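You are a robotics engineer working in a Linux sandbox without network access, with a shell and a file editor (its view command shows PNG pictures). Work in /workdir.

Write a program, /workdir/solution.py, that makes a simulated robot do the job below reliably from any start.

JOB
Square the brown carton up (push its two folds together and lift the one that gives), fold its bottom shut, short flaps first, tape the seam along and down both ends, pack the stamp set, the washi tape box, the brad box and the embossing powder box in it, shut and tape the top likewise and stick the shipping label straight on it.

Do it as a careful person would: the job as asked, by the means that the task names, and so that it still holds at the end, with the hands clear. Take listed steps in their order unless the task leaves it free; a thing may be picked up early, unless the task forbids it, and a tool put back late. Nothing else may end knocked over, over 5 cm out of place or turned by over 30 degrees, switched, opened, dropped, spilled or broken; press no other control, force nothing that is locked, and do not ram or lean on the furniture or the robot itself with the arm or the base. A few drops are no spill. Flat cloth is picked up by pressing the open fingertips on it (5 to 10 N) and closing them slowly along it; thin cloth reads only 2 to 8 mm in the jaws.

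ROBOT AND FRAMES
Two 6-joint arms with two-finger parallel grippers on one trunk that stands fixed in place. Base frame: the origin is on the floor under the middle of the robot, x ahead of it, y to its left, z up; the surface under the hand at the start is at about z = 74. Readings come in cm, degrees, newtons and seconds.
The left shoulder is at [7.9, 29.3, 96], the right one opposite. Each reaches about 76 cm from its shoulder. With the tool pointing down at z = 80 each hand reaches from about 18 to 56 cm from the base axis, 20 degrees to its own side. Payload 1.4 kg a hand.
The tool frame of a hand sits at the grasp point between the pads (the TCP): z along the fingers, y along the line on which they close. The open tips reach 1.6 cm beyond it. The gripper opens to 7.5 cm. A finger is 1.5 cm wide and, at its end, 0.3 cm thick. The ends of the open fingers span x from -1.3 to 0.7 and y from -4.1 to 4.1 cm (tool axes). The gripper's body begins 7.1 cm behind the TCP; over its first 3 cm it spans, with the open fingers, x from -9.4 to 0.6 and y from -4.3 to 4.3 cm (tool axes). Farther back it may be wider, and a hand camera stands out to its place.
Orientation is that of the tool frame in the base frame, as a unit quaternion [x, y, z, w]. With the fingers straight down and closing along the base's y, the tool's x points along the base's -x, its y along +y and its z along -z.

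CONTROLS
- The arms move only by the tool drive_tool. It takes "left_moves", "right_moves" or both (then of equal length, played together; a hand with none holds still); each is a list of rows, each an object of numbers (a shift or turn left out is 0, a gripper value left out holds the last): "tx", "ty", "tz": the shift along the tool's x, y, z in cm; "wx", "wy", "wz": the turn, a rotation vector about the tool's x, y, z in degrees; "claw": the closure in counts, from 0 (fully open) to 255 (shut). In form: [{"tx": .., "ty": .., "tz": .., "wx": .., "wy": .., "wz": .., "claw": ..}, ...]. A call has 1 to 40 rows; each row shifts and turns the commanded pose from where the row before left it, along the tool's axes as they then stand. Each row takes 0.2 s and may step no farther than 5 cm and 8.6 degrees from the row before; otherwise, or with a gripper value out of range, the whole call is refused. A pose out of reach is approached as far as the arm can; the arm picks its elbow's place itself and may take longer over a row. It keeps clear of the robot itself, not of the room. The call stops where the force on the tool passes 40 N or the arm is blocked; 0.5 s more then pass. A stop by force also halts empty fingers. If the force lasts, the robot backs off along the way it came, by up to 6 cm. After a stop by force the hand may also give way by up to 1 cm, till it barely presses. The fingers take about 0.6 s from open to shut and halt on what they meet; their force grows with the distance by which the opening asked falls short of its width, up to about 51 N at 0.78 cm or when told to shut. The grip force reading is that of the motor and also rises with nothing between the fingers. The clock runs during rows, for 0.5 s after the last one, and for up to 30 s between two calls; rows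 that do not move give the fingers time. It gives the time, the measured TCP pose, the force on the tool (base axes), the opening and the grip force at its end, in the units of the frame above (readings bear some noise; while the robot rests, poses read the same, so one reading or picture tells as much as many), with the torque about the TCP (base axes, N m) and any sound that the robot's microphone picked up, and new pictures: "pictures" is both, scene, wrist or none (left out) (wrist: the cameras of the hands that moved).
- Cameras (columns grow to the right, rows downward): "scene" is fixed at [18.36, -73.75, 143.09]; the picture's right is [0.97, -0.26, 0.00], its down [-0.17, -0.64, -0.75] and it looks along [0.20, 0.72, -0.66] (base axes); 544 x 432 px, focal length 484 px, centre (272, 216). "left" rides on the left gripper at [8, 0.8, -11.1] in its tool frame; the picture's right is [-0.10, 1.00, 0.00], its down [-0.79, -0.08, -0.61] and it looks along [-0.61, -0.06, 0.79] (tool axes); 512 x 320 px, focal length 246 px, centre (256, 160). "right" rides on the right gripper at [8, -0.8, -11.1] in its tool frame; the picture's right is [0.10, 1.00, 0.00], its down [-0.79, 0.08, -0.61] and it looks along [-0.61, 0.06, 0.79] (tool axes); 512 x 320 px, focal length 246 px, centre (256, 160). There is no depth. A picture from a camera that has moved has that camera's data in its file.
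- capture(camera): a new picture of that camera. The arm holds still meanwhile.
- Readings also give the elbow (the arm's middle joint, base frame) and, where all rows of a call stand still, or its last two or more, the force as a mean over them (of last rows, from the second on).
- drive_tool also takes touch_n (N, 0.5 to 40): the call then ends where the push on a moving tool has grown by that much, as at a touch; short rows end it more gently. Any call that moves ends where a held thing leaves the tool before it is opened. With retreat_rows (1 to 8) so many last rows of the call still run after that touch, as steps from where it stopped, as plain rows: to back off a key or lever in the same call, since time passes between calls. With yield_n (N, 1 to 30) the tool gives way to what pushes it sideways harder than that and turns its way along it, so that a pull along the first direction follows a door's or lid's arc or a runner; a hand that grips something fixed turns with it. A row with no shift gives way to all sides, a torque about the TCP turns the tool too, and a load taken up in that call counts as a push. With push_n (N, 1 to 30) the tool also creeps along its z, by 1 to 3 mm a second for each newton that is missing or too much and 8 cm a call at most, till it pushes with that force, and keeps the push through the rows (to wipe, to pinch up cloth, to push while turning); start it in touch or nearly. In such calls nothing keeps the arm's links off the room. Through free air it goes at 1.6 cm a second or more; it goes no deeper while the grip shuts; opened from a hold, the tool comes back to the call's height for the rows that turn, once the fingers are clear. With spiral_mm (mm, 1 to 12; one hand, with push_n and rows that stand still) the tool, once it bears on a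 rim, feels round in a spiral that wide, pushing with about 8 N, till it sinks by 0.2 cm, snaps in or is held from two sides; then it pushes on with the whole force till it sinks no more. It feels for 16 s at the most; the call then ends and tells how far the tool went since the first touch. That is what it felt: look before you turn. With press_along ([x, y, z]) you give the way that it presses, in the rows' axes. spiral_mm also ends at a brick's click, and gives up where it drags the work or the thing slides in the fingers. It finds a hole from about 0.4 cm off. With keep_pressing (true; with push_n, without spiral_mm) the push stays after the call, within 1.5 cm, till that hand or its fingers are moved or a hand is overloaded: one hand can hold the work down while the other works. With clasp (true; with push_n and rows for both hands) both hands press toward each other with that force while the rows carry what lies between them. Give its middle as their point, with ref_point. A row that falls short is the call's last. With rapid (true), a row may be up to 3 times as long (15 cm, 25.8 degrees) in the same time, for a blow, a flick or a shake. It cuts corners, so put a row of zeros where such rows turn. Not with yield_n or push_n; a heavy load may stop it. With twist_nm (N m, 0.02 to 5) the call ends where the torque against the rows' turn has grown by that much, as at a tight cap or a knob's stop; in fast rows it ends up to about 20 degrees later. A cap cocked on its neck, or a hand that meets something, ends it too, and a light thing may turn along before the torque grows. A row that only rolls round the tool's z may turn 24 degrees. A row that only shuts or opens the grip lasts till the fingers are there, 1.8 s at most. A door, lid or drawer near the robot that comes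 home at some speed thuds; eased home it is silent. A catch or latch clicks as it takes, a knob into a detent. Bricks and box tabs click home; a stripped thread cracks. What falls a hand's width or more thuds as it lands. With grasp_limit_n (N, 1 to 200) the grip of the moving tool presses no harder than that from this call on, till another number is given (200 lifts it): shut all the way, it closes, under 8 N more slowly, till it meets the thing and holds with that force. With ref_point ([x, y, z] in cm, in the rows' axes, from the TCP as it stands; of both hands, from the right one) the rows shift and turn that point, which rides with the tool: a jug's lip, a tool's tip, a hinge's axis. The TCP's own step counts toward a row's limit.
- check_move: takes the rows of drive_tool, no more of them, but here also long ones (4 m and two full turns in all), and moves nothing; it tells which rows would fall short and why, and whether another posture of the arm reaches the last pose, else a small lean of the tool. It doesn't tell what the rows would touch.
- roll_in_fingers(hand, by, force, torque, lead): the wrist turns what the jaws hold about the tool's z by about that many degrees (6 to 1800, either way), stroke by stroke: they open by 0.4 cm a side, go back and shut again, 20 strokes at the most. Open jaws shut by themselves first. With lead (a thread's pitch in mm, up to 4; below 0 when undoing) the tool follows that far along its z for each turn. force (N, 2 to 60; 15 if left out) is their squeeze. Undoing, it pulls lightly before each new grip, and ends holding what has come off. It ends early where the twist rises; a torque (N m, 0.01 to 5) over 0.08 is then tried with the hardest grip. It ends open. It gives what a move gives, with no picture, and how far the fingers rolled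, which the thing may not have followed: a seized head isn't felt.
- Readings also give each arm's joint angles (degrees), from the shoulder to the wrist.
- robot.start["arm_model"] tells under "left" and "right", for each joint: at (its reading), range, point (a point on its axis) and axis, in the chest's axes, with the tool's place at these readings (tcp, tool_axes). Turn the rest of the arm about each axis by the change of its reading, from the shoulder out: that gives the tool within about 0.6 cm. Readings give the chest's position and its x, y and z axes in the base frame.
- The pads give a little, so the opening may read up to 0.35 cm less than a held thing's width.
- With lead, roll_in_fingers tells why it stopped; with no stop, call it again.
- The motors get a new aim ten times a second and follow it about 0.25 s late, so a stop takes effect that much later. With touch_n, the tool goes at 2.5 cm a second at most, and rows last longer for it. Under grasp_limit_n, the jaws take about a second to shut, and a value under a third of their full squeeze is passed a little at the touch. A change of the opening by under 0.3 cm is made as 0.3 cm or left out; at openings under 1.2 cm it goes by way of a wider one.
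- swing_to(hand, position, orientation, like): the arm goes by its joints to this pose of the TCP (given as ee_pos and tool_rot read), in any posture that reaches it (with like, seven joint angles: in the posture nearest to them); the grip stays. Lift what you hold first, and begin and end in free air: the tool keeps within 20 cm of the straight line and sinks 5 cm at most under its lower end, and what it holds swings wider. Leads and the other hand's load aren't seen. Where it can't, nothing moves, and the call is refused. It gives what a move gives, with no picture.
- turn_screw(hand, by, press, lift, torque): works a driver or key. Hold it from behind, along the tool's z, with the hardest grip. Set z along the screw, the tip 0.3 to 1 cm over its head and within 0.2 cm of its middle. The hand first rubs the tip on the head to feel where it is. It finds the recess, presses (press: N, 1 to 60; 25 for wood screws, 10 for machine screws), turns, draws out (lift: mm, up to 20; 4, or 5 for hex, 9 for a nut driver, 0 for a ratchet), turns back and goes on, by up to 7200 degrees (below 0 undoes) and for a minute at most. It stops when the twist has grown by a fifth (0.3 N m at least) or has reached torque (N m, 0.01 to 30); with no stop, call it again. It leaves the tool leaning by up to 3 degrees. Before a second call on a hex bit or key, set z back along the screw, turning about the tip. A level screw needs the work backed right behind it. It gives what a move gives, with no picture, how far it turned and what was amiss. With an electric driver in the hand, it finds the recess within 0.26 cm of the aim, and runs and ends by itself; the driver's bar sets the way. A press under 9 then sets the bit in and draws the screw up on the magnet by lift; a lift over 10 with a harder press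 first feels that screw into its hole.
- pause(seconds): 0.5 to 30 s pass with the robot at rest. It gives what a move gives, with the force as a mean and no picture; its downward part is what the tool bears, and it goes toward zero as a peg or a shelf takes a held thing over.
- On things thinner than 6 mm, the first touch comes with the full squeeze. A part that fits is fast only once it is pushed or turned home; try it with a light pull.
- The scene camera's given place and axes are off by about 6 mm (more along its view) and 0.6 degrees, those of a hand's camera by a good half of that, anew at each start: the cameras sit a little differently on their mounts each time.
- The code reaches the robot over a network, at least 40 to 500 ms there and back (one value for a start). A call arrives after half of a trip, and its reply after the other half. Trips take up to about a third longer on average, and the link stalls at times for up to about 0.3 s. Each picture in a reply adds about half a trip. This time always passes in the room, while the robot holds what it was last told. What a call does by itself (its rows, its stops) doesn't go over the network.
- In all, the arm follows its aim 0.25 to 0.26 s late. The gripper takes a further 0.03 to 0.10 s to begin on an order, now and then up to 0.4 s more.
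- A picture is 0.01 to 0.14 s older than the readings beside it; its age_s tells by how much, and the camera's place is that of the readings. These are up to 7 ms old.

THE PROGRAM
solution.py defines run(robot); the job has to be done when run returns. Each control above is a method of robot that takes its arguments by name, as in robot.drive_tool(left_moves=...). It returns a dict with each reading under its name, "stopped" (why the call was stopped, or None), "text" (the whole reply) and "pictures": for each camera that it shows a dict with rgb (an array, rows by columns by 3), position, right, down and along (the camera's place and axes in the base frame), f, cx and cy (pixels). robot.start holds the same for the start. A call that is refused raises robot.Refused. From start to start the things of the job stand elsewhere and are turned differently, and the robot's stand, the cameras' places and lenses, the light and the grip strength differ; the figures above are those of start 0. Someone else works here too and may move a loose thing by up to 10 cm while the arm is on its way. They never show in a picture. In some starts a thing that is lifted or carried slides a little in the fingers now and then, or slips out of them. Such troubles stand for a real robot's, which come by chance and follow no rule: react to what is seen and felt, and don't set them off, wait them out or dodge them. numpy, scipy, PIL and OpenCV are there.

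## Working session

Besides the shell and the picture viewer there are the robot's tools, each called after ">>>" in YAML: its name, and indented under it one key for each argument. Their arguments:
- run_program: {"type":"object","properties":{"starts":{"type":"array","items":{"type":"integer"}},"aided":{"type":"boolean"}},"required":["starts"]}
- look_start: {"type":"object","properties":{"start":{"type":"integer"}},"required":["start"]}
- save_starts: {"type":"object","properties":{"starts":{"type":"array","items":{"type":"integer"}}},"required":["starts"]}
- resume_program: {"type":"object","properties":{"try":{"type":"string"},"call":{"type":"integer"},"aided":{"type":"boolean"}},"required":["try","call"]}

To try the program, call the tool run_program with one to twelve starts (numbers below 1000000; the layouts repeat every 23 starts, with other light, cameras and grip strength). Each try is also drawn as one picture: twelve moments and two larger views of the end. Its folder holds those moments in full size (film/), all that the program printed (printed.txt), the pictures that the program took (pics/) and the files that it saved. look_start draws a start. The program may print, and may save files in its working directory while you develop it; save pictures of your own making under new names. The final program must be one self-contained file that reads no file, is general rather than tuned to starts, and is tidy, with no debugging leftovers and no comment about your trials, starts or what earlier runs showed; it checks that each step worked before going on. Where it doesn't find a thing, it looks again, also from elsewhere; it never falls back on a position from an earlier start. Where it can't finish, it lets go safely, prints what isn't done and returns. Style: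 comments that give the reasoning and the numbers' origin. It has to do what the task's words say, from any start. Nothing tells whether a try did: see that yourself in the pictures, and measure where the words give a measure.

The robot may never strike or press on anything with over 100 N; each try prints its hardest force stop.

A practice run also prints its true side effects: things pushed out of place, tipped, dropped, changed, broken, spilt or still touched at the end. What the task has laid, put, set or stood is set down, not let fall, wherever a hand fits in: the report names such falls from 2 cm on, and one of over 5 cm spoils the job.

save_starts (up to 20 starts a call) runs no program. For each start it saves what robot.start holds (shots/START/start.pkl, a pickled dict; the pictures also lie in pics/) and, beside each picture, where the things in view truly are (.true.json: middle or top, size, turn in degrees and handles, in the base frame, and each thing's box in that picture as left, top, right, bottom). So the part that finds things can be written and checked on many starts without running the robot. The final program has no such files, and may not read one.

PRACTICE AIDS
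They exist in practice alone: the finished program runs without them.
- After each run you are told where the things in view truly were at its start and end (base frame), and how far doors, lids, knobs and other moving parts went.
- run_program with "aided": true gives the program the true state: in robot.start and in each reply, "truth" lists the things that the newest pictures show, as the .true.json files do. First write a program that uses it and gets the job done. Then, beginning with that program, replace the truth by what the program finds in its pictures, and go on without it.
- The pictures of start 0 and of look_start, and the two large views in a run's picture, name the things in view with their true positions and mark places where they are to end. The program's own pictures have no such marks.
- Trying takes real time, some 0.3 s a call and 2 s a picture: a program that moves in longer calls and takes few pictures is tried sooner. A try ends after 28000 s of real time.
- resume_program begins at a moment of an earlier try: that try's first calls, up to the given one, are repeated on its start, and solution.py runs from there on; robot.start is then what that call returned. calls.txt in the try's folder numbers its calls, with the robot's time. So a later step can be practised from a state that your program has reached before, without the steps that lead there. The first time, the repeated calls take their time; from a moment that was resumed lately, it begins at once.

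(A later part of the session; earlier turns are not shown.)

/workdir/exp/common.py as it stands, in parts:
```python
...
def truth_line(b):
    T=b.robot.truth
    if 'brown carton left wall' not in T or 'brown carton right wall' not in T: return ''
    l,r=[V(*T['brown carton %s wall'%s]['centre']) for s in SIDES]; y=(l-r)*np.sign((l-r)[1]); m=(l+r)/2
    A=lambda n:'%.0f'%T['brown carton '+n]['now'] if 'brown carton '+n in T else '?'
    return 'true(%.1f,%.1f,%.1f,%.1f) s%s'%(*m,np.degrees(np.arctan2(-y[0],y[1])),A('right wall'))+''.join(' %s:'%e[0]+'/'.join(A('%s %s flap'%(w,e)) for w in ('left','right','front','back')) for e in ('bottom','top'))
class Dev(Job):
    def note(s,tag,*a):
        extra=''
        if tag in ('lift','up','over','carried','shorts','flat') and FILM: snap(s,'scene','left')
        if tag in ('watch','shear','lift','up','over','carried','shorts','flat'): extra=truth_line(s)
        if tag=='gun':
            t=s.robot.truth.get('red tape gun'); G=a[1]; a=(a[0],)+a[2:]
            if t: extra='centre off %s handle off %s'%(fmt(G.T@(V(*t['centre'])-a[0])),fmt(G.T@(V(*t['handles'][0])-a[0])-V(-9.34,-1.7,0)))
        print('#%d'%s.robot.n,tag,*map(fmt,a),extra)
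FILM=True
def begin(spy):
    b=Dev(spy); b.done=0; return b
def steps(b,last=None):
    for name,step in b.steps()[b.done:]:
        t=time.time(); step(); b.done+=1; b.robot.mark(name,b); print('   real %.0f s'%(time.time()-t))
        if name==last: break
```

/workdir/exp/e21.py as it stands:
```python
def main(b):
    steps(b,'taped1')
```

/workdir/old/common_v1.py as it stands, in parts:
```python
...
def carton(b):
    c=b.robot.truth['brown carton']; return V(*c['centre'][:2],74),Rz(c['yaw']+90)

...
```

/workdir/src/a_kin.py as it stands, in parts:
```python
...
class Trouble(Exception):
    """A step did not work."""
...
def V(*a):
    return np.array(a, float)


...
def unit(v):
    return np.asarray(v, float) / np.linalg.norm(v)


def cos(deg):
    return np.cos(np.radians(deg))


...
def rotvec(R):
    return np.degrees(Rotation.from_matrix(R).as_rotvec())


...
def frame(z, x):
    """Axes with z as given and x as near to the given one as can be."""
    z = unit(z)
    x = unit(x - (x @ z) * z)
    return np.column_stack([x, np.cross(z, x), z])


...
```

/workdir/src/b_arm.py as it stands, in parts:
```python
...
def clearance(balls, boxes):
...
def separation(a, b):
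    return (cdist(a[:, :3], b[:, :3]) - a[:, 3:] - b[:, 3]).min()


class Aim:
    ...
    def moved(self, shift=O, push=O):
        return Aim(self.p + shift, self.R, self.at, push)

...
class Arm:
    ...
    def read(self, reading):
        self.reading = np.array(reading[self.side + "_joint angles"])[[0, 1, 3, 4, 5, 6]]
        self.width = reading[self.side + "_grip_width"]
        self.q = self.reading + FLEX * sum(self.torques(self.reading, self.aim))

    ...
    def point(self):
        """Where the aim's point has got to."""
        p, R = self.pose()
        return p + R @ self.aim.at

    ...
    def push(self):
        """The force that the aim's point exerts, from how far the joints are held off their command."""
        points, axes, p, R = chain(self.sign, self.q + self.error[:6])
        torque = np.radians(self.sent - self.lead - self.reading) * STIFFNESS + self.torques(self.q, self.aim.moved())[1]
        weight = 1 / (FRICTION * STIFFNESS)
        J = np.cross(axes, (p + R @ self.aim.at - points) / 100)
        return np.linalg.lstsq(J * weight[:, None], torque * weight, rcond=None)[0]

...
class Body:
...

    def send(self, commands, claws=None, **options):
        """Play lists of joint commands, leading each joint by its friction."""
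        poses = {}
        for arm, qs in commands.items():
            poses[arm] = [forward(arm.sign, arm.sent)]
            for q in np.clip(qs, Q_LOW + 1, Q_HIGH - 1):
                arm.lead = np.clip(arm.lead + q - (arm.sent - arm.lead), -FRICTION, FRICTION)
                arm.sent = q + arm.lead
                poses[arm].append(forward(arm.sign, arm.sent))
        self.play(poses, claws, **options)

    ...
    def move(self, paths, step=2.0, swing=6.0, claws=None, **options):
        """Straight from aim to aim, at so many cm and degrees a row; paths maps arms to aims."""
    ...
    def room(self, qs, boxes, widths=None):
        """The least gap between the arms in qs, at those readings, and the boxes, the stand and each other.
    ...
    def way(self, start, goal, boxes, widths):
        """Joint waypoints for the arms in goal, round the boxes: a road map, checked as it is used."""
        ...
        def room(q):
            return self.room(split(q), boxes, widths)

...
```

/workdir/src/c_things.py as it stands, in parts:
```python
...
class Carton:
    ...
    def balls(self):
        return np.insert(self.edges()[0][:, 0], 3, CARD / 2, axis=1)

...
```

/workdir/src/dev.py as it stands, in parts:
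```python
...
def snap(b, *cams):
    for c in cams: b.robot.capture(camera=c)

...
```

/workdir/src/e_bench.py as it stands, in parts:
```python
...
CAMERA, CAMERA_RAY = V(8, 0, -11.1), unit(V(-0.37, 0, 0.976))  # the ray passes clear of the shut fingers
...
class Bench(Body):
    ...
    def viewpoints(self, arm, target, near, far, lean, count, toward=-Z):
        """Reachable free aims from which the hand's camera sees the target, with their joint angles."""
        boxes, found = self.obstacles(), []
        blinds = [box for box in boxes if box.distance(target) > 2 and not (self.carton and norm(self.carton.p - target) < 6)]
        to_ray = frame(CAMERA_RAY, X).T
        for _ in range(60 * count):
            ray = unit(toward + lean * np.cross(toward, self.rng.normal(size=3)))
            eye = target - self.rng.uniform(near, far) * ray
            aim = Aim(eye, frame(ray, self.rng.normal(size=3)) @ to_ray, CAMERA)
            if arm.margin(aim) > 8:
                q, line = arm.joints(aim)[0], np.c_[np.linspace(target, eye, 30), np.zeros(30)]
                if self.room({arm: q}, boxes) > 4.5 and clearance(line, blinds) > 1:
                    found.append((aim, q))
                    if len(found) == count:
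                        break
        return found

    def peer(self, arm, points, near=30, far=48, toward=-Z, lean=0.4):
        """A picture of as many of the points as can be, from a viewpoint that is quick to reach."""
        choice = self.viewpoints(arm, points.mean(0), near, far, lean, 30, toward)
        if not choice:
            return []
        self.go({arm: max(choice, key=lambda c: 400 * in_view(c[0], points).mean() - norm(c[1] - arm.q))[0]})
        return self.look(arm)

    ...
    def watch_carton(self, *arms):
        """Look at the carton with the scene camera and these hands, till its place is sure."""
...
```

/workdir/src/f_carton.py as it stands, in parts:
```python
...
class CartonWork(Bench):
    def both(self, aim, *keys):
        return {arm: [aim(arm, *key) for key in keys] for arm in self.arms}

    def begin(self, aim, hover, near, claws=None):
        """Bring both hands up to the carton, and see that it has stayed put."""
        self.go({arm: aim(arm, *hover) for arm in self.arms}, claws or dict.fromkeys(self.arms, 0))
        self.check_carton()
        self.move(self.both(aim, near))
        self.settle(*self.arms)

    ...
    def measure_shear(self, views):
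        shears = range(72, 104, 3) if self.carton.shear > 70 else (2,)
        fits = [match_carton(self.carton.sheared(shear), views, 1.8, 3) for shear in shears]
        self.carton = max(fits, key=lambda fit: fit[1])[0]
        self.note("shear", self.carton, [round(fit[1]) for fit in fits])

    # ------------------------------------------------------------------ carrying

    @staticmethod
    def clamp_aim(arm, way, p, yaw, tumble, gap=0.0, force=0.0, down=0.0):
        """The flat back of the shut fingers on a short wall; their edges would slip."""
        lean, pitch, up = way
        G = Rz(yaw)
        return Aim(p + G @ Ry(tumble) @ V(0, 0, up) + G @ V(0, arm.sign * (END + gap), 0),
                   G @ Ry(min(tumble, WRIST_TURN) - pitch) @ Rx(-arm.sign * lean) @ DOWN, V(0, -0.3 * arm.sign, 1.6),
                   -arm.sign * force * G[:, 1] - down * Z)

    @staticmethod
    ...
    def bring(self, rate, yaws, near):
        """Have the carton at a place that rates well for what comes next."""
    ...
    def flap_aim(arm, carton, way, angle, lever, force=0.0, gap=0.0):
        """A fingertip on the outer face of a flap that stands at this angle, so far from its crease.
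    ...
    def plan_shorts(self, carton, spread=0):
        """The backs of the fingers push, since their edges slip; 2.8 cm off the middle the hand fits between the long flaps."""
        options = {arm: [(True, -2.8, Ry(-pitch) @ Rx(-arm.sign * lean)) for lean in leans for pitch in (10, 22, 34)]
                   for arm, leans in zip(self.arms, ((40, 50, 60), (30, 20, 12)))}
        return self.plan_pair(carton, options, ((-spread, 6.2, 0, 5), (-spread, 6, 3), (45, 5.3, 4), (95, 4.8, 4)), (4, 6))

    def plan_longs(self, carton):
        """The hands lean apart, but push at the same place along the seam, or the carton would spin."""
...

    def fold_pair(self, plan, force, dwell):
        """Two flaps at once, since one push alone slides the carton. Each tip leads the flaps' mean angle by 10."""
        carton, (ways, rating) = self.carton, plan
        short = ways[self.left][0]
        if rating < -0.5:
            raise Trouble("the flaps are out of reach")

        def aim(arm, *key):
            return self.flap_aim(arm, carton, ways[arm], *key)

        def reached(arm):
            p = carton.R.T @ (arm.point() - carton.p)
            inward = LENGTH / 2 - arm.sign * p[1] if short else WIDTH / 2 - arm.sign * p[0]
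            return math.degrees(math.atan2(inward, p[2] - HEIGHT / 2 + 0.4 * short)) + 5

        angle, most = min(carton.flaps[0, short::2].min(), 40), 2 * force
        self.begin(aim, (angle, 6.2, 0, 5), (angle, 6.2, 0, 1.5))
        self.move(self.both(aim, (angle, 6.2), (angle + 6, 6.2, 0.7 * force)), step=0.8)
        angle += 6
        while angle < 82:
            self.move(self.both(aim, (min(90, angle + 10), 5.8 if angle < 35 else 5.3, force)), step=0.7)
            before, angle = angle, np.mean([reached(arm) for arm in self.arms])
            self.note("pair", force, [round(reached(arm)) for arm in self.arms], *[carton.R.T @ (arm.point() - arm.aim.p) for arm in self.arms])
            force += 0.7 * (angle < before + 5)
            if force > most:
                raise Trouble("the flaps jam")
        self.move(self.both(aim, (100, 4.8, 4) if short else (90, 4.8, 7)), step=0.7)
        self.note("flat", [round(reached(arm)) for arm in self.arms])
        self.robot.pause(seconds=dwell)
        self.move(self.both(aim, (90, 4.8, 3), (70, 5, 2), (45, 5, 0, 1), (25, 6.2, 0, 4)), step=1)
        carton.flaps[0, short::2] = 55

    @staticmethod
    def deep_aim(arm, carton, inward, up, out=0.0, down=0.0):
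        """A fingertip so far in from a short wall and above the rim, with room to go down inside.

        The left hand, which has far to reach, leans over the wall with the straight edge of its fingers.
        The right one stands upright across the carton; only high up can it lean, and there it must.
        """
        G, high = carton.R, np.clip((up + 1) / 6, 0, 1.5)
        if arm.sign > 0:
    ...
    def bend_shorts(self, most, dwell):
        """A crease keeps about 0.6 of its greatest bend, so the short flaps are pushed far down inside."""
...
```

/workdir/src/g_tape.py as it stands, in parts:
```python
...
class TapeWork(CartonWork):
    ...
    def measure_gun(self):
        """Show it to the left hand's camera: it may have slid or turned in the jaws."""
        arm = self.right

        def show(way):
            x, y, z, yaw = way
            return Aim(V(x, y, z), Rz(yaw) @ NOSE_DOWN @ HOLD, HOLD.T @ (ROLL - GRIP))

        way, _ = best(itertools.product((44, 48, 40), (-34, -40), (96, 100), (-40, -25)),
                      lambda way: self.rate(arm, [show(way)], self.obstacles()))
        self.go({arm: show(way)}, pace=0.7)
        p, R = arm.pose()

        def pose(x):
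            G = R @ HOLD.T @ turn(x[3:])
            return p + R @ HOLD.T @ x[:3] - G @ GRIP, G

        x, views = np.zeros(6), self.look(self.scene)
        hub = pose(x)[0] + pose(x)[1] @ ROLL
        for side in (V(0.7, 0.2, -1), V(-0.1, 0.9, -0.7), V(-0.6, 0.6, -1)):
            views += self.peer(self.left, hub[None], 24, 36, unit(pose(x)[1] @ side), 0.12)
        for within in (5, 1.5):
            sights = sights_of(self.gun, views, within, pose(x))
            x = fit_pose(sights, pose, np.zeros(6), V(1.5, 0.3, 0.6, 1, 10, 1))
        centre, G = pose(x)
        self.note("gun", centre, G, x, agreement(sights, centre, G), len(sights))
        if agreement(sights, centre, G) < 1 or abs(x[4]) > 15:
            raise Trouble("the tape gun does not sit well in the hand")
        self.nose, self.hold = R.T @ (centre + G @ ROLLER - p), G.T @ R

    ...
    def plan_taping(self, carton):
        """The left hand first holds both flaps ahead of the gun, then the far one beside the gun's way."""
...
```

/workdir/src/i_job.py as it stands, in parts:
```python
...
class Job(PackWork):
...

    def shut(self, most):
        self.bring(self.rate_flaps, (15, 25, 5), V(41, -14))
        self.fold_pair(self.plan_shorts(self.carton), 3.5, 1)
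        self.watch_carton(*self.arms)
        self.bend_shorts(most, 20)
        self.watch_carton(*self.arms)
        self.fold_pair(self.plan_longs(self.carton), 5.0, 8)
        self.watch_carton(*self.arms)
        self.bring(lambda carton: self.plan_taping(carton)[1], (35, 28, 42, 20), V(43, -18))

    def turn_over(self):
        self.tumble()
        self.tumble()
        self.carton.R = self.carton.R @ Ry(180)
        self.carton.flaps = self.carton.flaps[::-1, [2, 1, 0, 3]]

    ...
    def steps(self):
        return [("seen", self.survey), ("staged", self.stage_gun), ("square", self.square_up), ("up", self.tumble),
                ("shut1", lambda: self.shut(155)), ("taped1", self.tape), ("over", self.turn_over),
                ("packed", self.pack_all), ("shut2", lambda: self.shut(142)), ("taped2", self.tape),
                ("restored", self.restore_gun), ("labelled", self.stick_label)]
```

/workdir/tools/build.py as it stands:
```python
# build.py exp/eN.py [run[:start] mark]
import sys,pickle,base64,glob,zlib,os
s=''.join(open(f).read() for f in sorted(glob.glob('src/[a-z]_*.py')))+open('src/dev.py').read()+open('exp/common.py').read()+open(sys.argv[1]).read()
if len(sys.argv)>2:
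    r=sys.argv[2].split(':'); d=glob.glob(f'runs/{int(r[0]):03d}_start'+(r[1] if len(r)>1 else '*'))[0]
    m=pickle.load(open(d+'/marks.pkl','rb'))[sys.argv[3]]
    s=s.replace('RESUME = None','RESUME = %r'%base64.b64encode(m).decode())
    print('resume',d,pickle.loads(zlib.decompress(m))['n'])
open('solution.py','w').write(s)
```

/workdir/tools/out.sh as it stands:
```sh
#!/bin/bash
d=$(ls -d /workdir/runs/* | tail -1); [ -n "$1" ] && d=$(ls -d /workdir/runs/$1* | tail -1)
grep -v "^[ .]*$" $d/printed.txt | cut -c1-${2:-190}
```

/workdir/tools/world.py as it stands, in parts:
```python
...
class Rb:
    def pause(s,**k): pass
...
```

View /workdir/v/a.png

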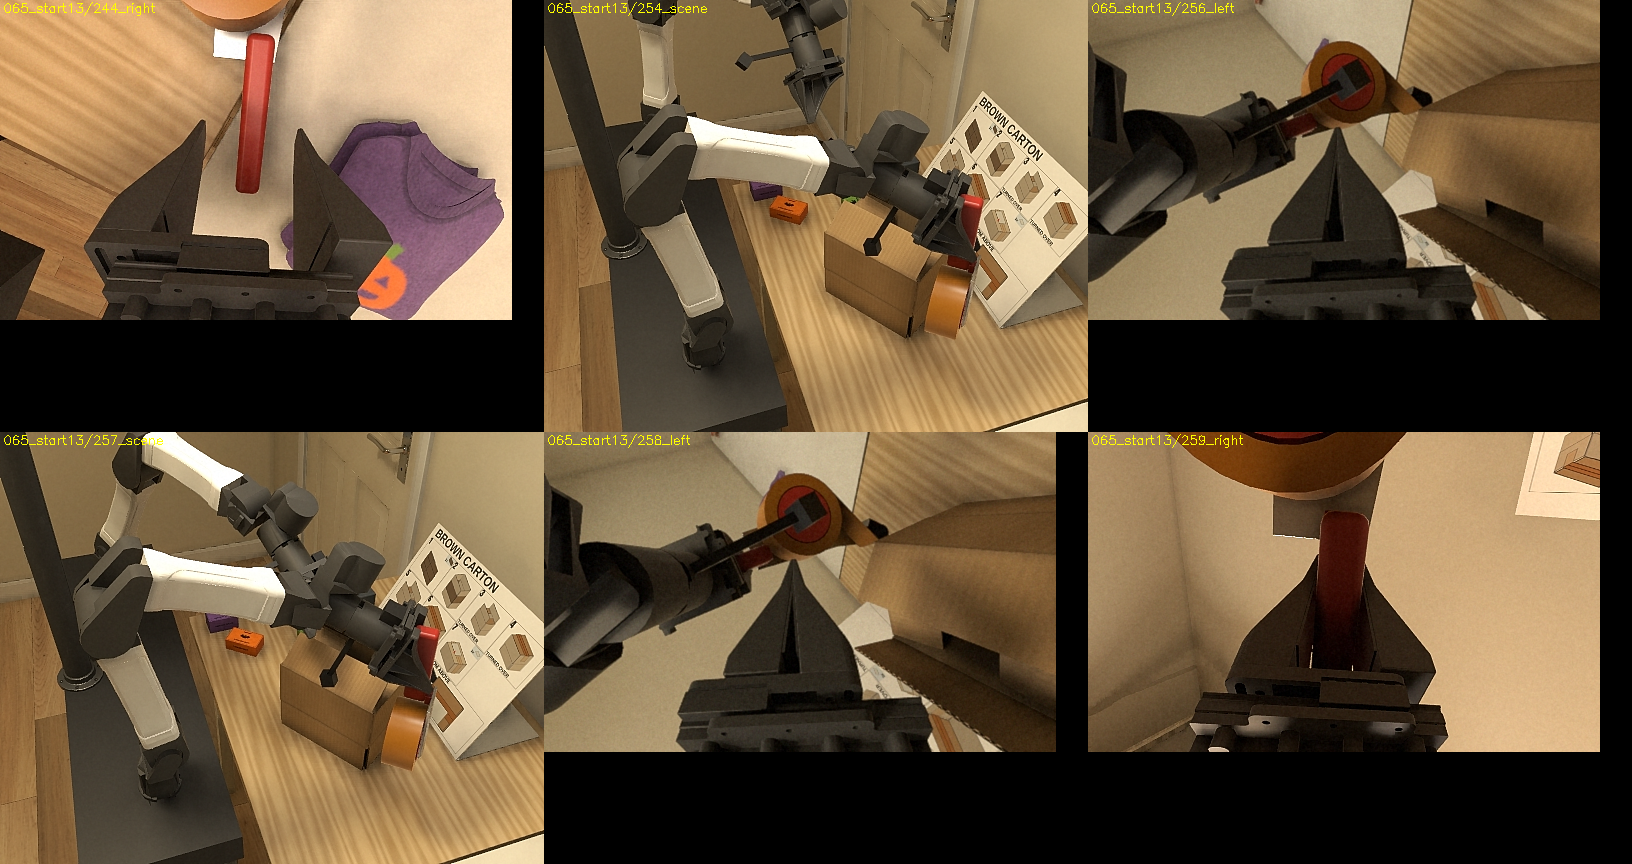

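```bash
cd /workdir && python - <<'EOF'
s=open('src/f_carton.py').read()
a=s.index("        angle, most = min(carton.flaps[0, short::2].min(), 40), 2 * force")
b=s.index("        self.move(self.both(aim, (100, 4.8, 4) if short")
s=s[:a]+'''        def push(arm, force):
            """The flap that is ahead gives more easily, so it gets the shorter lever and waits for the other."""
            own, other = angles[arm], angles[self.right if arm is self.left else self.left]
            return aim(arm, min(90, own + 10, other + 14), np.clip(5.6 - 0.08 * (own - other), 4.4, 6.2), force)

        angles = dict(zip(self.arms, np.minimum(carton.flaps[0, short::2], 40)))

        def start(arm, more, *key):
            return aim(arm, angles[arm] + more, 6, *key)

        self.begin(start, (0, 0, 5), (0, 0, 1.5))
        self.move(self.both(start, (0,), (4, 0.7 * force)), step=0.8)
        most, angles = 2 * force, {arm: reached(arm) for arm in self.arms}
        while min(angles.values()) < 80:
            self.move({arm: push(arm, force) for arm in self.arms}, step=0.7)
            before, angles = angles, {arm: reached(arm) for arm in self.arms}
            self.note("pair", force, list(angles.values()), *[carton.R.T @ (arm.point() - arm.aim.p) for arm in self.arms])
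            force += 0.7 * (min(angles.values()) < min(before.values()) + 4)
            if force > most:
                raise Trouble("the flaps jam")
'''+s[b:]
s=s.replace('''        def aim(arm, *key):
            return self.flap_aim(arm, carton, ways[arm], *key)

        def reached''','''        self.note("ways", [rotvec(way[2]) for way in ways.values()], ways[self.left][1], rating)

        def aim(arm, *key):
            return self.flap_aim(arm, carton, ways[arm], *key)

        def reached''')
open('src/f_carton.py','w').write(s)

s=open('src/i_job.py').read()
a=s.index("    def shut(self, most):"); b=s.index("    def turn_over")
s=s[:a]+'''    def shut_shorts(self, most):
        self.bring(self.rate_flaps, (15, 25, 5), V(41, -14))
        self.fold_pair(self.plan_shorts(self.carton), 3.5, 1)
        self.watch_carton(*self.arms)
        self.bend_shorts(most, 20)
        self.watch_carton(*self.arms)

    def shut_longs(self):
        self.fold_pair(self.plan_longs(self.carton), 5.0, 8)
        self.watch_carton(*self.arms)

    def place_for_tape(self):
        self.bring(lambda carton: self.plan_taping(carton)[1], (35, 28, 42, 20), V(43, -18))

'''+s[b:]
a=s.index('                ("shut1"')
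s=s[:a]+'''                ("shorts1", lambda: self.shut_shorts(155)), ("longs1", self.shut_longs), ("placed1", self.place_for_tape),
                ("taped1", self.tape), ("over", self.turn_over), ("packed", self.pack_all),
                ("shorts2", lambda: self.shut_shorts(142)), ("longs2", self.shut_longs), ("placed2", self.place_for_tape),
                ("taped2", self.tape), ("restored", self.restore_gun), ("labelled", self.stick_label)]
'''
open('src/i_job.py','w').write(s)

s=open('src/e_bench.py').read()
s=s.replace('''        to_ray = frame(CAMERA_RAY, X).T
''','''        to_ray, other = frame(CAMERA_RAY, X).T, (self.right if arm is self.left else self.left).balls(cargo=np.zeros((0, 4)))
''')
s=s.replace("if self.room({arm: q}, boxes) > 4.5 and clearance(line, blinds) > 1:","if self.room({arm: q}, boxes) > 4.5 and min(clearance(line, blinds) - 1, separation(line, other) - 3) > 0:")
open('src/e_bench.py','w').write(s)

s=open('src/g_tape.py').read()
s=s.replace("itertools.product((44, 48, 40), (-34, -40), (96, 100), (-40, -25)),","itertools.product((46, 50, 42), (-36, -42), (104, 100), (-10, -20)),")
s=s.replace('''        for side in (V(0.7, 0.2, -1), V(-0.1, 0.9, -0.7), V(-0.6, 0.6, -1)):
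            views += self.peer(self.left, hub[None], 24, 36, unit(pose(x)[1] @ side), 0.12)''','''        for side in (V(0.15, 0.8, -1), V(0.4, 1, -0.55)):
            views += self.peer(self.left, hub[None], 22, 38, unit(pose(x)[1] @ side), 0.15)''')
open('src/g_tape.py','w').write(s)
s=open('exp/common.py').read()
s=s.replace("        if tag in ('watch','shear',","        if tag=='pair' and PAIR: snap(s,'scene'); extra=truth_line(s)\n        if tag in ('watch','shear',").replace("FILM=True","FILM=True; PAIR=False")
s=s.replace("def steps(b,last=None):","def steps(b,last=None,first=None):\n    if first: b.done=[n for n,_ in b.steps()].index(first)")
open('exp/common.py','w').write(s)
open('exp/e22.py','w').write('''def main(b):
    global PAIR
    steps(b,'shorts1'); PAIR=True
    steps(b,'taped1')
''')
EOF
export OMP_NUM_THREADS=1 OPENBLAS_NUM_THREADS=1; SHOW=gun,bring python tools/world.py 13 taped1; python tools/build.py exp/e22.py 64 up
```

```text
13 ok 4s calls 125 rows 1147 pics 42 | bring -102.8 C(42,-18,35) 2.9 | gun [46.2, -41.1, 107.8] [[-0.0, -0.2, -1.0], [-0.0, -1.0, 0.2], [-1.0, 0.0, 0.0]] [0.0, 0.0, 0.0, 0.0, 0.0, 0.0] 0.0 0
resume runs/064_start13 113
```

>>> resume_program:
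  try: "064_start13"
  call: 113
  aided: true

```text
start 13: the program ran to its end; ended at 554 s after 165 calls; force stops 0; side effects: order box front bottom is still touched; picture: runs/066_start13/film.png
truly, at the start (base frame, cm): brown carton middle [36.8, -6.3, 74.2], turned -91.0 degrees; stamp set middle [31.6, 10.8, 75.5], turned -42.0 degrees; brown carton inside top [32.6, -6.2, 81.3], turned -91.0 degrees; washi tape box middle [28.4, 20.3, 75.9], turned 1.0 degrees; brad box middle [46.5, 8.0, 75.2], turned 86.0 degrees; embossing powder box middle [46.3, 18.0, 75.7], turned 12.0 degrees; shipping label middle [56.2, 17.2, 81.5], turned -87.0 degrees; brown carton left bottom flap middle [28.9, -3.1, 74.8], turned to 0.0 degrees (shut 90.0, open 0.0); brown carton front bottom flap middle [28.4, -6.1, 74.2], turned to 0.0 degrees (shut 90.0, open 0.0); brown carton back bottom flap middle [28.1, -20.1, 75.1], turned to 0.0 degrees (shut 90.0, open 0.0); brown carton left wall middle [36.9, -3.3, 74.8], turned to 2.0 degrees (shut 90.0, open 0.0); brown carton right bottom flap middle [28.4, -23.1, 74.4], turned to -0.0 degrees (shut 90.0, open 0.0); brown carton back wall middle [36.5, -20.3, 75.1], turned to 178.0 degrees (shut 90.0, open 0.0); brown carton right wall middle [36.4, -23.3, 74.4], turned to 2.0 degrees (shut 90.0, open 0.0); brown carton left top flap middle [44.9, -3.5, 74.8], turned to 0.0 degrees (shut 90.0, open 0.0); brown carton front top flap middle [45.2, -6.5, 74.2], turned to 0.0 degrees (shut 90.0, open 0.0)
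truly, at the end (base frame, cm): brown carton middle [36.6, 37.6, 87.6], turned 15.0 degrees; stamp set middle [31.6, 11.0, 75.5], turned -40.0 degrees; washi tape box middle [28.4, 20.3, 75.9], turned 1.0 degrees; brad box middle [46.5, 8.0, 75.2], turned 86.0 degrees; embossing powder box middle [46.3, 18.0, 75.7], turned 12.0 degrees; shipping label middle [56.2, 17.2, 81.5], turned -87.0 degrees; brown carton front bottom flap middle [31.9, 36.8, 94.5], turned to -5.8 degrees (shut 90.0, open 0.0); red tape gun middle [43.7, -48.3, 76.9], turned 26.0 degrees; brown carton left bottom flap middle [27.2, 43.0, 86.4], turned to 95.3 degrees (shut 90.0, open 0.0); brown carton right bottom flap middle [38.0, 45.7, 93.7], turned to 98.5 degrees (shut 90.0, open 0.0); brown carton back bottom flap middle [28.4, 51.2, 92.9], turned to -1.6 degrees (shut 90.0, open 0.0); brown carton left wall middle [26.7, 42.3, 81.1], turned to 92.3 degrees (shut 90.0, open 0.0); brown carton back wall middle [33.1, 51.5, 86.0], turned to 87.7 degrees (shut 90.0, open 0.0); brown carton right wall middle [43.0, 46.8, 92.5], turned to 92.3 degrees (shut 90.0, open 0.0); folded purple t-shirt middle [34.1, -71.4, 75.0], turned -91.0 degrees; folded purple t-shirt middle [33.5, -71.9, 77.0], turned -89.0 degrees
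truly, parts that move: brown carton left bottom flap turns from 90 (shut) to 0 (open) degrees: 0 at the start, 0 to 158.2 on the way, 95.3 at the end; brown carton front bottom flap turns from 90 (shut) to 0 (open) degrees: 0 at the start, -5.8 to 86.1 on the way, -5.8 at the end; brown carton back bottom flap turns from 90 (shut) to 0 (open) degrees: 0 at the start, -15.9 to 30 on the way, -1.6 at the end; brown carton left wall turns from 90 (shut) to 0 (open) degrees: 2 at the start, 2 to 92.3 on the way, 92.3 at the end; brown carton right bottom flap turns from 90 (shut) to 0 (open) degrees: -0 at the start, -0 to 163.6 on the way, 98.5 at the end; brown carton back wall turns from 90 (shut) to 0 (open) degrees: 178 at the start, 87.4 to 178 on the way, 87.7 at the end; brown carton right wall turns from 90 (shut) to 0 (open) degrees: 2 at the start, 2 to 92.6 on the way, 92.3 at the end; brown carton left top flap turns from 90 (shut) to 0 (open) degrees: 0 at the start, 0 to 1.1 on the way, 1 at the end
87 b:96/100/58/29 t:1/-0/9/-0
#183 pair 6.4 (43.6 52.5) [1.2 0.1 -0.4] [-0.6 0.1 -0.6] true(34.5,-6.0,85.8,5.7) s87 b:96/100/63/30 t:1/-0/11/-0
#185 pair 6.4 (45.5 56.5) [1.6 0.1 -0.4] [-0.8 0.1 -0.6] true(34.3,-6.0,85.8,5.9) s87 b:96/100/67/30 t:1/-0/12/-0
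#187 pair 7.1 (47.9 62.7) [1.6 0.1 -0.4] [-0.7 0.1 -0.9] true(34.2,-6.0,85.8,5.6) s87 b:96/100/73/30 t:1/-0/13/-0
#189 pair 7.8 (61.8 72.1) [1.0 0.6 -1.1] [-1.1 -0.4 -1.4] true(32.7,-6.4,85.9,13.0) s87 b:96/99/86/20 t:1/-0/4/-0
#191 pair 7.8 (97.6 109.5) [-1.7 1.8 -2.7] [-1.2 -2.0 -2.5] true(30.0,-7.5,85.9,21.6) s87 b:100/99/49/14 t:1/-0/2/-1
#194 flat (121 120) true(29.8,-7.5,85.9,22.5) s87 b:107/99/58/12 t:1/-0/3/-1
#201 watch C(31.0,-7.5,23.6 s90) 0.32 true(30.6,-7.0,85.9,26.2) s87 b:99/99/42/12 t:1/-0/1/-1
MARK longs1 201 t 386.7
   real 34 s
#201 bring -2.9 C(44.0,-18.0,35.0 s90) 2.2 
#206 check C(30.4,-7.1,25.9 s90) 0.27 1.1 
#209 clamp 21.1 ((38 15 0) (30 45 0)) [-0.1 0.3 -0.3] [-0.0 -0.1 -0.0] 
#212 carried true(43.9,-17.9,86.8,37.6) s87 b:99/99/42/12 t:1/-0/1/-1
#219 watch C(43.6,-18.1,37.5 s90) 0.31 true(43.7,-17.9,85.9,37.4) s87 b:99/99/42/12 t:1/-0/1/-1
MARK placed1 219 t 419.5
   real 20 s
#224 confirm tape  [0.1 0.0 0.4] 0.93 
#228 seize tape  2.2 [0.1 -0.1 -0.1] 
#236 gun [46.4 -41.4 108.5] [-0.5 0.1 -0.2 -0.1 0.3 0.7] 3.1 4 centre off [0.3 -0.2 0.5] handle off [0.3 -0.0 0.7]
#240 watch C(43.8,-18.0,36.6 s90) 0.3 true(43.7,-17.9,85.9,37.4) s87 b:99/99/42/12 t:1/-0/1/0
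#244 check C(44.0,-18.4,36.5 s90) 0.31 0.97 
#245 press [-1.2 0.8 -0.2] 
#249 roll (-11.5 -6 20) [0.1 -0.3 -0.1] 
#250 roll (-11.5 -6 20 4 0) [0.1 -0.2 -0.1] 
#251 roll (-11.5 -3 20 4 -1) [0.2 -0.3 0.1] 
#252 roll (-11.5 0 20 3 -1) [-0.4 1.5 1.0] 
#253 roll (-11.2 1.2 20 2 2) [-0.6 1.3 -0.1] 
#254 roll (-10.3 1.5 20 1 4) [-0.4 0.8 -0.3] 
#255 roll (-8.5 1.5 15 1 5) [-0.9 1.9 -1.6] 
#256 roll (-3.5 1.5 5 1 5) [-0.2 -3.1 -1.3] 
#257 press [-0.6 -0.0 -0.5] 
#259 press [-1.4 -0.5 4.9] 
#260 roll (3 1.5 -10 1 5) [0.5 -3.4 -0.2] 
#261 roll (8 1.5 -28 1 5) [-0.3 -3.7 0.7] 
#262 roll (10.3 1.5 -38 0.5 4.5) [-2.5 -3.8 -0.6] 
#263 roll (11.2 1.2 -43 -2 3) [-2.5 -4.5 0.0] 
#264 roll (11.5 0 -52 -3.5 1.5) [-2.5 -5.1 1.9] 
#265 roll (11.5 -3 -55 -4 1) [-2.7 -5.4 4.4] 
#266 roll (11.5 -6 -55 -4 1) [-3.4 -6.1 6.0] 
#267 roll (11.5 -6 -55) [-3.6 -6.0 5.7] 
#268 roll (13.0 -5.5 -45) [-3.7 -7.1 4.2] 
#269 roll (16.0 -4 -35) [-3.9 -9.4 2.4] 
#270 roll (15.5 5 -25) [0.4 0.2 0.2] 
#271 press [-0.4 0.3 -0.7] 
MARK taped1 278 t 554.1
   real 93 s
```

```bash
cd /workdir && bash tools/out.sh 066 170 | head -42
```

```text
#113 ways ([-39.9 -9.6 -3.5] [29.9 -9.8 2.6]) -2.8 3.4 
#118 check C(36.2,-6.4,-1.1 s93) 0.34 1.0 
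#122 pair 3.5 (14.3 14.4) [-0.1 0.1 -0.1] [-0.1 -0.1 0.2] 
#123 pair 3.5 (21.2 21.0) [0.1 0.4 -0.2] [-0.1 -0.4 -0.1] 
#124 pair 3.5 (27.6 28.1) [0.1 0.4 -0.2] [-0.1 -0.4 -0.2] 
#125 pair 3.5 (34.9 36.7) [0.1 0.4 -0.2] [-0.1 -0.3 -0.2] 
#126 pair 3.5 (43.1 45.0) [0.0 0.5 -0.3] [0.0 -0.3 -0.1] 
#127 pair 3.5 (52.3 53.4) [-0.0 0.4 -0.3] [0.1 -0.3 -0.1] 
#128 pair 3.5 (62.2 61.8) [-0.1 0.4 -0.3] [0.1 -0.4 -0.1] 
#129 pair 3.5 (73.9 72.2) [-0.1 0.3 -0.3] [0.0 -0.5 -0.3] 
#130 pair 3.5 (85.9 84.2) [-0.1 0.2 -0.3] [0.1 -0.7 -0.3] 
#133 flat (101 102) true(36.0,-5.7,85.9,0.8) s87 b:101/105/0/0 t:1/-0/1/1
#140 watch C(36.1,-6.2,-0.9 s93) 0.34 true(35.9,-5.7,85.9,0.6) s87 b:56/58/0/0 t:1/-0/1/1
#145 check C(36.1,-6.6,0.0 s93) 0.31 0.99 
#150 shorts [-0.3 0.8 -0.2] [-0.1 -0.6 0.1] true(35.9,-5.6,85.9,0.8) s88 b:158/163/0/0 t:1/-0/1/1
#158 watch C(35.9,-6.1,3.9 s90) 0.34 true(35.8,-5.8,85.9,4.2) s88 b:96/100/0/0 t:1/-0/1/1
MARK shorts1 158 t 328.6
   real 52 s
#158 ways ([-40.0 0.0 0.0] [19.6 -41.8 80.4]) 5.5 0.79 
#163 check C(36.0,-6.5,4.7 s90) 0.4 1.0 
#169 pair 5.0 (13.0 17.0) [0.3 -0.0 -0.1] [0.0 0.0 0.1] true(35.8,-5.8,85.9,5.6) s87 b:96/100/19/14 t:1/-0/1/1
#171 pair 5.0 (15.8 25.1) [0.8 -0.0 -0.1] [-0.0 0.1 0.3] true(35.8,-5.8,85.9,5.6) s87 b:96/100/27/15 t:1/-0/1/1
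#173 pair 5.7 (22.5 30.6) [0.5 0.0 -0.4] [0.4 0.1 0.4] true(35.5,-5.8,85.9,5.9) s87 b:96/100/35/20 t:1/-0/3/-0
#175 pair 5.7 (27.3 35.9) [0.8 -0.0 -0.3] [0.1 0.0 0.1] true(35.4,-5.9,85.9,5.7) s87 b:96/100/42/23 t:1/-0/4/-0
#177 pair 5.7 (31.4 40.7) [0.9 0.0 -0.3] [-0.1 0.1 -0.1] true(35.1,-6.0,85.9,5.6) s87 b:96/100/48/25 t:1/-0/6/-0
#179 pair 5.7 (34.2 43.4) [1.1 0.0 -0.3] [-0.2 0.1 -0.1] true(35.0,-6.0,85.9,5.9) s87 b:96/100/52/26 t:1/-0/8/-0
#181 pair 6.4 (39.1 47.7) [1.0 0.1 -0.4] [-0.3 0.1 -0.4] true(34.7,-6.0,85.9,5.6) s87 b:96/100/58/29 t:1/-0/9/-0
#183 pair 6.4 (43.6 52.5) [1.2 0.1 -0.4] [-0.6 0.1 -0.6] true(34.5,-6.0,85.8,5.7) s87 b:96/100/63/30 t:1/-0/11/-0
#185 pair 6.4 (45.5 56.5) [1.6 0.1 -0.4] [-0.8 0.1 -0.6] true(34.3,-6.0,85.8,5.9) s87 b:96/100/67/30 t:1/-0/12/-0
#187 pair 7.1 (47.9 62.7) [1.6 0.1 -0.4] [-0.7 0.1 -0.9] true(34.2,-6.0,85.8,5.6) s87 b:96/100/73/30 t:1/-0/13/-0
#189 pair 7.8 (61.8 72.1) [1.0 0.6 -1.1] [-1.1 -0.4 -1.4] true(32.7,-6.4,85.9,13.0) s87 b:96/99/86/20 t:1/-0/4/-0
#191 pair 7.8 (97.6 109.5) [-1.7 1.8 -2.7] [-1.2 -2.0 -2.5] true(30.0,-7.5,85.9,21.6) s87 b:100/99/49/14 t:1/-0/2/-1
#194 flat (121 120) true(29.8,-7.5,85.9,22.5) s87 b:107/99/58/12 t:1/-0/3/-1
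#201 watch C(31.0,-7.5,23.6 s90) 0.32 true(30.6,-7.0,85.9,26.2) s87 b:99/99/42/12 t:1/-0/1/-1
MARK longs1 201 t 386.7
   real 34 s
#201 bring -2.9 C(44.0,-18.0,35.0 s90) 2.2 
#206 check C(30.4,-7.1,25.9 s90) 0.27 1.1 
#209 clamp 21.1 ((38 15 0) (30 45 0)) [-0.1 0.3 -0.3] [-0.0 -0.1 -0.0] 
#212 carried true(43.9,-17.9,86.8,37.6) s87 b:99/99/42/12 t:1/-0/1/-1
#219 watch C(43.6,-18.1,37.5 s90) 0.31 true(43.7,-17.9,85.9,37.4) s87 b:99/99/42/12 t:1/-0/1/-1
MARK placed1 219 t 419.5
```

```bash
cd /workdir && python - <<'EOF'
s=open('src/f_carton.py').read()
a=s.index("    def fold_pair(self, plan, force, dwell):")
b=s.index("    @staticmethod\n    def deep_aim")
s=s[:a]+'''    def fold_pair(self, plan, force, dwell):
        """Fold two opposite flaps by turns: one push alone slides the carton, and of two equal ones only one gives.

        So one fingertip pushes near its flap's edge, while the other bears against its own near the crease.
        """
        carton, (ways, rating) = self.carton, plan
        short = ways[self.left][0]
        if rating < -0.5:
            raise Trouble("the flaps are out of reach")
        self.note("ways", [rotvec(way[2]) for way in ways.values()], ways[self.left][1], rating)
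        across, bent = carton.R[:, int(short)], dict(zip(self.arms, np.minimum(carton.flaps[0, short::2], 40) / 0.55))

        def aim(arm, *key):
            return self.flap_aim(arm, carton, ways[arm], *key)

        def rested(arm, lever, gap):
            return aim(arm, 0.55 * bent[arm], lever, 0, gap)

        def reached(arm, shift=O):
            """The flap's angle by the fingertip on it, and the tip's distance from the crease."""
            p = arm.point() - shift - aim(arm, 0, 0, 0, -0.5).p
            return math.degrees(math.atan2(-arm.sign * p @ across, p[2])) + 5, math.hypot(p @ across, p[2])

        self.begin(rested, (6, 5), (6, 1.5))
        for arm, goal in ((self.right, 36), (self.left, 60), (self.right, 82), (self.left, 82)):
            stop, push, angle = self.other(arm), force, max(0.55 * bent[arm], bent[arm]) + 4
            brace = max(0.55 * bent[stop], 0.85 * bent[stop]) + 4

            def press(angle, push):
                return aim(stop, brace, 3.3, np.clip(push * cos(angle) / cos(brace), 2, 1.4 * force))

            self.move({arm: [rested(arm, 6, 0.5), rested(arm, 6, 0), aim(arm, angle, 6, 0.7 * push)],
                       stop: [rested(stop, 3.3, 0.5), rested(stop, 3.3, 0), press(angle, 0.7 * push)]}, step=0.8)
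            start, shift, angle = stop.point(), O, reached(arm)[0]
            while angle < goal:
                ahead = aim(arm, min(92, angle + 12), 6 - angle / 100, push)
                self.move({arm: ahead.moved(shift, ahead.push), stop: press(angle + 6, push)}, step=0.7)
                shift = (stop.point() - start) @ across * across
                before, angle = angle, reached(arm, shift)[0]
                self.note("pair", arm.side, push, reached(arm, shift), shift @ across, carton.R.T @ (arm.point() - arm.aim.p))
                push += 0.7 * (angle < before + 4)
                if push > 2 * force:
                    raise Trouble("the flaps jam")
            bent[arm] = angle
            if min(bent.values()) < 80:
                self.move({arm: rested(arm, 5.5, 0.5), stop: rested(stop, 3.3, 0.5)}, step=0.8)
        self.move({arm: rested(arm, 5, 0.5) for arm in self.arms}, step=0.8)
        self.move(self.both(aim, (70, 5, 2), (100, 4.8, 4) if short else (90, 4.8, 7)), step=0.7)
        self.note("flat", [reached(arm) for arm in self.arms])
        self.robot.pause(seconds=dwell)
        self.move(self.both(aim, (90, 4.8, 3), (70, 5, 2), (45, 5, 0, 1), (25, 6.2, 0, 4)), step=1)
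        carton.flaps[0, short::2] = 55

'''+s[b:]
open('src/f_carton.py','w').write(s)
s=open('src/b_arm.py').read()
s=s.replace('''    def send(self, commands''','''    def other(self, arm):
        return self.right if arm is self.left else self.left

    def send(self, commands''')
open('src/b_arm.py','w').write(s)
s=open('src/e_bench.py').read()
s=s.replace("(self.right if arm is self.left else self.left).balls(","self.other(arm).balls(")
open('src/e_bench.py','w').write(s)
open('exp/e22.py','w').write('''def main(b):
    global PAIR
    PAIR=True
    steps(b,'longs1')
''')
EOF
python tools/build.py exp/e22.py 66 shorts1
```

```text
resume runs/066_start13 158
```

>>> resume_program:
  try: "066_start13"
  call: 158
  aided: true

```text
start 13: the program ran to its end; ended at 418 s after 72 calls; force stops 0; side effects: tape gun was pushed out of place; picture: runs/067_start13/film.png
truly, at the start (base frame, cm): brown carton middle [36.8, -6.3, 74.2], turned -91.0 degrees; stamp set middle [31.6, 10.8, 75.5], turned -42.0 degrees; brown carton inside top [32.6, -6.2, 81.3], turned -91.0 degrees; washi tape box middle [28.4, 20.3, 75.9], turned 1.0 degrees; brad box middle [46.5, 8.0, 75.2], turned 86.0 degrees; embossing powder box middle [46.3, 18.0, 75.7], turned 12.0 degrees; shipping label middle [56.2, 17.2, 81.5], turned -87.0 degrees; brown carton left bottom flap middle [28.9, -3.1, 74.8], turned to 0.0 degrees (shut 90.0, open 0.0); brown carton front bottom flap middle [28.4, -6.1, 74.2], turned to 0.0 degrees (shut 90.0, open 0.0); brown carton back bottom flap middle [28.1, -20.1, 75.1], turned to 0.0 degrees (shut 90.0, open 0.0); brown carton left wall middle [36.9, -3.3, 74.8], turned to 2.0 degrees (shut 90.0, open 0.0);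 brown carton right bottom flap middle [28.4, -23.1, 74.4], turned to -0.0 degrees (shut 90.0, open 0.0); brown carton back wall middle [36.5, -20.3, 75.1], turned to 178.0 degrees (shut 90.0, open 0.0); brown carton right wall middle [36.4, -23.3, 74.4], turned to 2.0 degrees (shut 90.0, open 0.0); brown carton left top flap middle [44.9, -3.5, 74.8], turned to 0.0 degrees (shut 90.0, open 0.0); brown carton front top flap middle [45.2, -6.5, 74.2], turned to 0.0 degrees (shut 90.0, open 0.0)
truly, at the end (base frame, cm): brown carton middle [27.8, -6.3, 85.9], turned -85.0 degrees; stamp set middle [31.6, 11.0, 75.5], turned -40.0 degrees; washi tape box middle [28.4, 20.3, 75.9], turned 1.0 degrees; brad box middle [46.5, 8.0, 75.2], turned 86.0 degrees; embossing powder box middle [46.3, 18.0, 75.7], turned 12.0 degrees; shipping label middle [56.2, 17.2, 81.5], turned -87.0 degrees; brown carton front bottom flap middle [30.7, -6.0, 92.8], turned to 53.3 degrees (shut 90.0, open 0.0); brown carton left bottom flap middle [34.2, 0.6, 89.9], turned to 96.0 degrees (shut 90.0, open 0.0); brown carton right bottom flap middle [35.7, -12.6, 89.7], turned to 99.4 degrees (shut 90.0, open 0.0); brown carton left wall middle [34.1, 4.2, 85.9], turned to 87.2 degrees (shut 90.0, open 0.0); brown carton back bottom flap middle [39.3, -5.9, 92.9], turned to 53.0 degrees (shut 90.0, open 0.0); brown carton right wall middle [35.9, -16.1, 85.9], turned to 87.2 degrees (shut 90.0, open 0.0); brown carton back wall middle [42.2, -5.7, 85.9], turned to 92.8 degrees (shut 90.0, open 0.0); brown carton left top flap middle [34.1, 4.1, 77.9], turned to 1.0 degrees (shut 90.0, open 0.0); brown carton front top flap middle [27.9, -6.3, 77.5], turned to 1.5 degrees (shut 90.0, open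 0.0); brown carton right top flap middle [35.9, -16.1, 77.9], turned to -0.0 degrees (shut 90.0, open 0.0)
truly, parts that move: brown carton left bottom flap turns from 90 (shut) to 0 (open) degrees: 0 at the start, 0 to 158.2 on the way, 96 at the end; brown carton front bottom flap turns from 90 (shut) to 0 (open) degrees: 0 at the start, 0 to 90.5 on the way, 53.3 at the end; brown carton back bottom flap turns from 90 (shut) to 0 (open) degrees: 0 at the start, 0 to 90.6 on the way, 53 at the end; brown carton left wall turns from 90 (shut) to 0 (open) degrees: 2 at the start, 2 to 88.1 on the way, 87.2 at the end; brown carton right bottom flap turns from 90 (shut) to 0 (open) degrees: -0 at the start, -0 to 163.6 on the way, 99.4 at the end; brown carton back wall turns from 90 (shut) to 0 (open) degrees: 178 at the start, 91.9 to 178 on the way, 92.8 at the end; brown carton right wall turns from 90 (shut) to 0 (open) degrees: 2 at the start, 2 to 88.1 on the way, 87.2 at the end; brown carton left top flap turns from 90 (shut) to 0 (open) degrees: 0 at the start, 0 to 1.1 on the way, 1 at the end
 true(35.6,-5.8,85.9,5.6) s87 b:96/100/27/6 t:1/-0/1/1
#173 pair right 5.0 (31.4 5.6) 0.0015 [-0.4 0.1 0.0] true(35.6,-5.8,85.9,5.6) s87 b:96/100/34/6 t:1/-0/1/1
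#175 pair right 5.0 (39.6 5.5) -0.023 [-0.4 0.2 0.1] true(35.6,-5.8,85.9,5.6) s87 b:96/100/42/6 t:1/-0/1/1
#179 pair left 5.0 (12.8 5.7) -0.014 [0.5 0.0 -0.2] true(36.0,-5.8,85.9,4.8) s87 b:96/100/34/15 t:1/-0/0/1
#181 pair left 5.0 (15.4 5.6) 0.001 [1.0 0.0 -0.0] true(36.0,-5.8,85.9,4.8) s87 b:96/100/34/18 t:1/-0/0/1
#183 pair left 5.7 (22.3 5.5) -0.022 [0.6 -0.0 -0.2] true(36.0,-5.8,85.9,4.8) s87 b:96/100/34/25 t:1/-0/0/1
#185 pair left 5.7 (29.3 5.4) -0.011 [0.6 -0.0 -0.1] true(36.0,-5.8,85.9,4.8) s87 b:96/100/34/31 t:1/-0/0/1
#187 pair left 5.7 (39.0 5.3) -0.019 [0.4 -0.0 -0.2] true(36.0,-5.8,85.9,4.8) s87 b:96/100/34/41 t:1/-0/0/1
#189 pair left 5.7 (49.6 5.1) -0.047 [0.4 0.0 -0.3] true(36.0,-5.8,85.9,4.8) s87 b:96/100/34/53 t:1/-0/0/1
#191 pair left 5.7 (63.4 5.0) -0.064 [0.3 0.0 -0.4] true(36.0,-5.8,85.9,4.8) s87 b:96/100/34/66 t:1/-0/0/1
#195 pair right 5.0 (51.3 5.8) -0.27 [-0.2 0.3 0.1] true(35.8,-5.8,85.9,5.3) s87 b:96/100/50/57 t:1/-0/1/1
#197 pair right 5.0 (61.6 5.7) -0.23 [0.2 0.2 0.2] true(35.8,-5.8,85.9,5.3) s87 b:96/100/61/57 t:1/-0/1/1
#199 pair right 5.0 (70.9 5.4) -0.09 [0.0 0.2 0.2] true(35.5,-5.8,85.9,5.3) s87 b:96/100/72/49 t:1/-0/3/-1
#201 pair right 5.0 (81.8 5.1) -0.0076 [-0.1 0.2 0.0] true(35.5,-5.8,85.9,5.3) s87 b:96/100/83/42 t:1/-0/4/-1
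#203 pair right 5.0 (89.6 5.0) 0.063 [-0.2 0.3 0.2] true(35.5,-5.8,85.9,5.3) s87 b:96/100/90/41 t:1/-0/4/-1
#207 pair left 5.0 (69.2 4.8) 0 [0.7 0.0 0.2] true(34.6,-6.0,85.9,5.7) s87 b:96/99/89/62 t:1/-0/6/0
#209 pair left 5.0 (70.3 4.3) 0 [1.3 -0.3 0.5] true(34.6,-6.0,85.9,5.7) s87 b:96/99/89/62 t:1/-0/6/0
#211 pair left 5.7 (70.2 4.2) 0 [1.4 -0.3 0.6] true(34.6,-6.0,85.9,5.6) s87 b:96/99/90/63 t:1/-0/6/0
#213 pair left 6.4 (71.8 4.1) -0.066 [1.3 -0.3 0.4] true(34.6,-6.0,85.9,5.6) s87 b:96/99/90/64 t:1/-0/6/0
#215 pair left 7.1 (75.6 4.1) -0.066 [1.3 -0.3 0.3] true(34.6,-6.0,85.9,5.6) s87 b:96/99/90/69 t:1/-0/6/0
#217 pair left 7.8 (79.1 4.2) -0.042 [1.2 -0.3 0.4] true(34.6,-6.0,85.9,5.6) s87 b:96/99/90/74 t:1/-0/6/0
#219 pair left 8.5 (87.9 4.1) -0.061 [1.1 -0.3 0.1] true(34.7,-6.0,85.9,5.7) s87 b:96/99/89/86 t:1/-0/6/0
#223 flat ((91.9 4.6) (87.9 4.6)) true(34.9,-6.0,85.9,5.1) s87 b:96/99/90/90 t:1/-0/2/0
#230 watch C(35.2,-5.9,4.7 s90) 0.35 true(35.0,-6.0,85.9,5.1) s87 b:96/99/53/53 t:1/-0/2/0
MARK longs1 230 t 417.4
   real 63 s
```

```bash
cd /workdir && bash tools/out.sh 067 150 | head -16
```

```text
#158 ways ([-40.0 0.0 0.0] [19.6 -41.8 80.4]) 5.5 0.79 
#163 check C(36.0,-6.4,4.7 s90) 0.41 0.98 
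#169 pair right 5.0 (16.5 5.7) -0.032 [-0.3 0.0 -0.2] true(35.6,-5.8,85.9,5.6) s87 b:96/100/20/6 t:1/-0/1/1
#171 pair right 5.0 (23.6 5.6) -0.031 [-0.5 0.1 -0.0] true(35.6,-5.8,85.9,5.6) s87 b:96/100/27/6 t:1/-0/1/1
#173 pair right 5.0 (31.4 5.6) 0.0015 [-0.4 0.1 0.0] true(35.6,-5.8,85.9,5.6) s87 b:96/100/34/6 t:1/-0/1/1
#175 pair right 5.0 (39.6 5.5) -0.023 [-0.4 0.2 0.1] true(35.6,-5.8,85.9,5.6) s87 b:96/100/42/6 t:1/-0/1/1
#179 pair left 5.0 (12.8 5.7) -0.014 [0.5 0.0 -0.2] true(36.0,-5.8,85.9,4.8) s87 b:96/100/34/15 t:1/-0/0/1
#181 pair left 5.0 (15.4 5.6) 0.001 [1.0 0.0 -0.0] true(36.0,-5.8,85.9,4.8) s87 b:96/100/34/18 t:1/-0/0/1
#183 pair left 5.7 (22.3 5.5) -0.022 [0.6 -0.0 -0.2] true(36.0,-5.8,85.9,4.8) s87 b:96/100/34/25 t:1/-0/0/1
#185 pair left 5.7 (29.3 5.4) -0.011 [0.6 -0.0 -0.1] true(36.0,-5.8,85.9,4.8) s87 b:96/100/34/31 t:1/-0/0/1
#187 pair left 5.7 (39.0 5.3) -0.019 [0.4 -0.0 -0.2] true(36.0,-5.8,85.9,4.8) s87 b:96/100/34/41 t:1/-0/0/1
#189 pair left 5.7 (49.6 5.1) -0.047 [0.4 0.0 -0.3] true(36.0,-5.8,85.9,4.8) s87 b:96/100/34/53 t:1/-0/0/1
#191 pair left 5.7 (63.4 5.0) -0.064 [0.3 0.0 -0.4] true(36.0,-5.8,85.9,4.8) s87 b:96/100/34/66 t:1/-0/0/1
#195 pair right 5.0 (51.3 5.8) -0.27 [-0.2 0.3 0.1] true(35.8,-5.8,85.9,5.3) s87 b:96/100/50/57 t:1/-0/1/1
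#197 pair right 5.0 (61.6 5.7) -0.23 [0.2 0.2 0.2] true(35.8,-5.8,85.9,5.3) s87 b:96/100/61/57 t:1/-0/1/1
#199 pair right 5.0 (70.9 5.4) -0.09 [0.0 0.2 0.2] true(35.5,-5.8,85.9,5.3) s87 b:96/100/72/49 t:1/-0/3/-1
```

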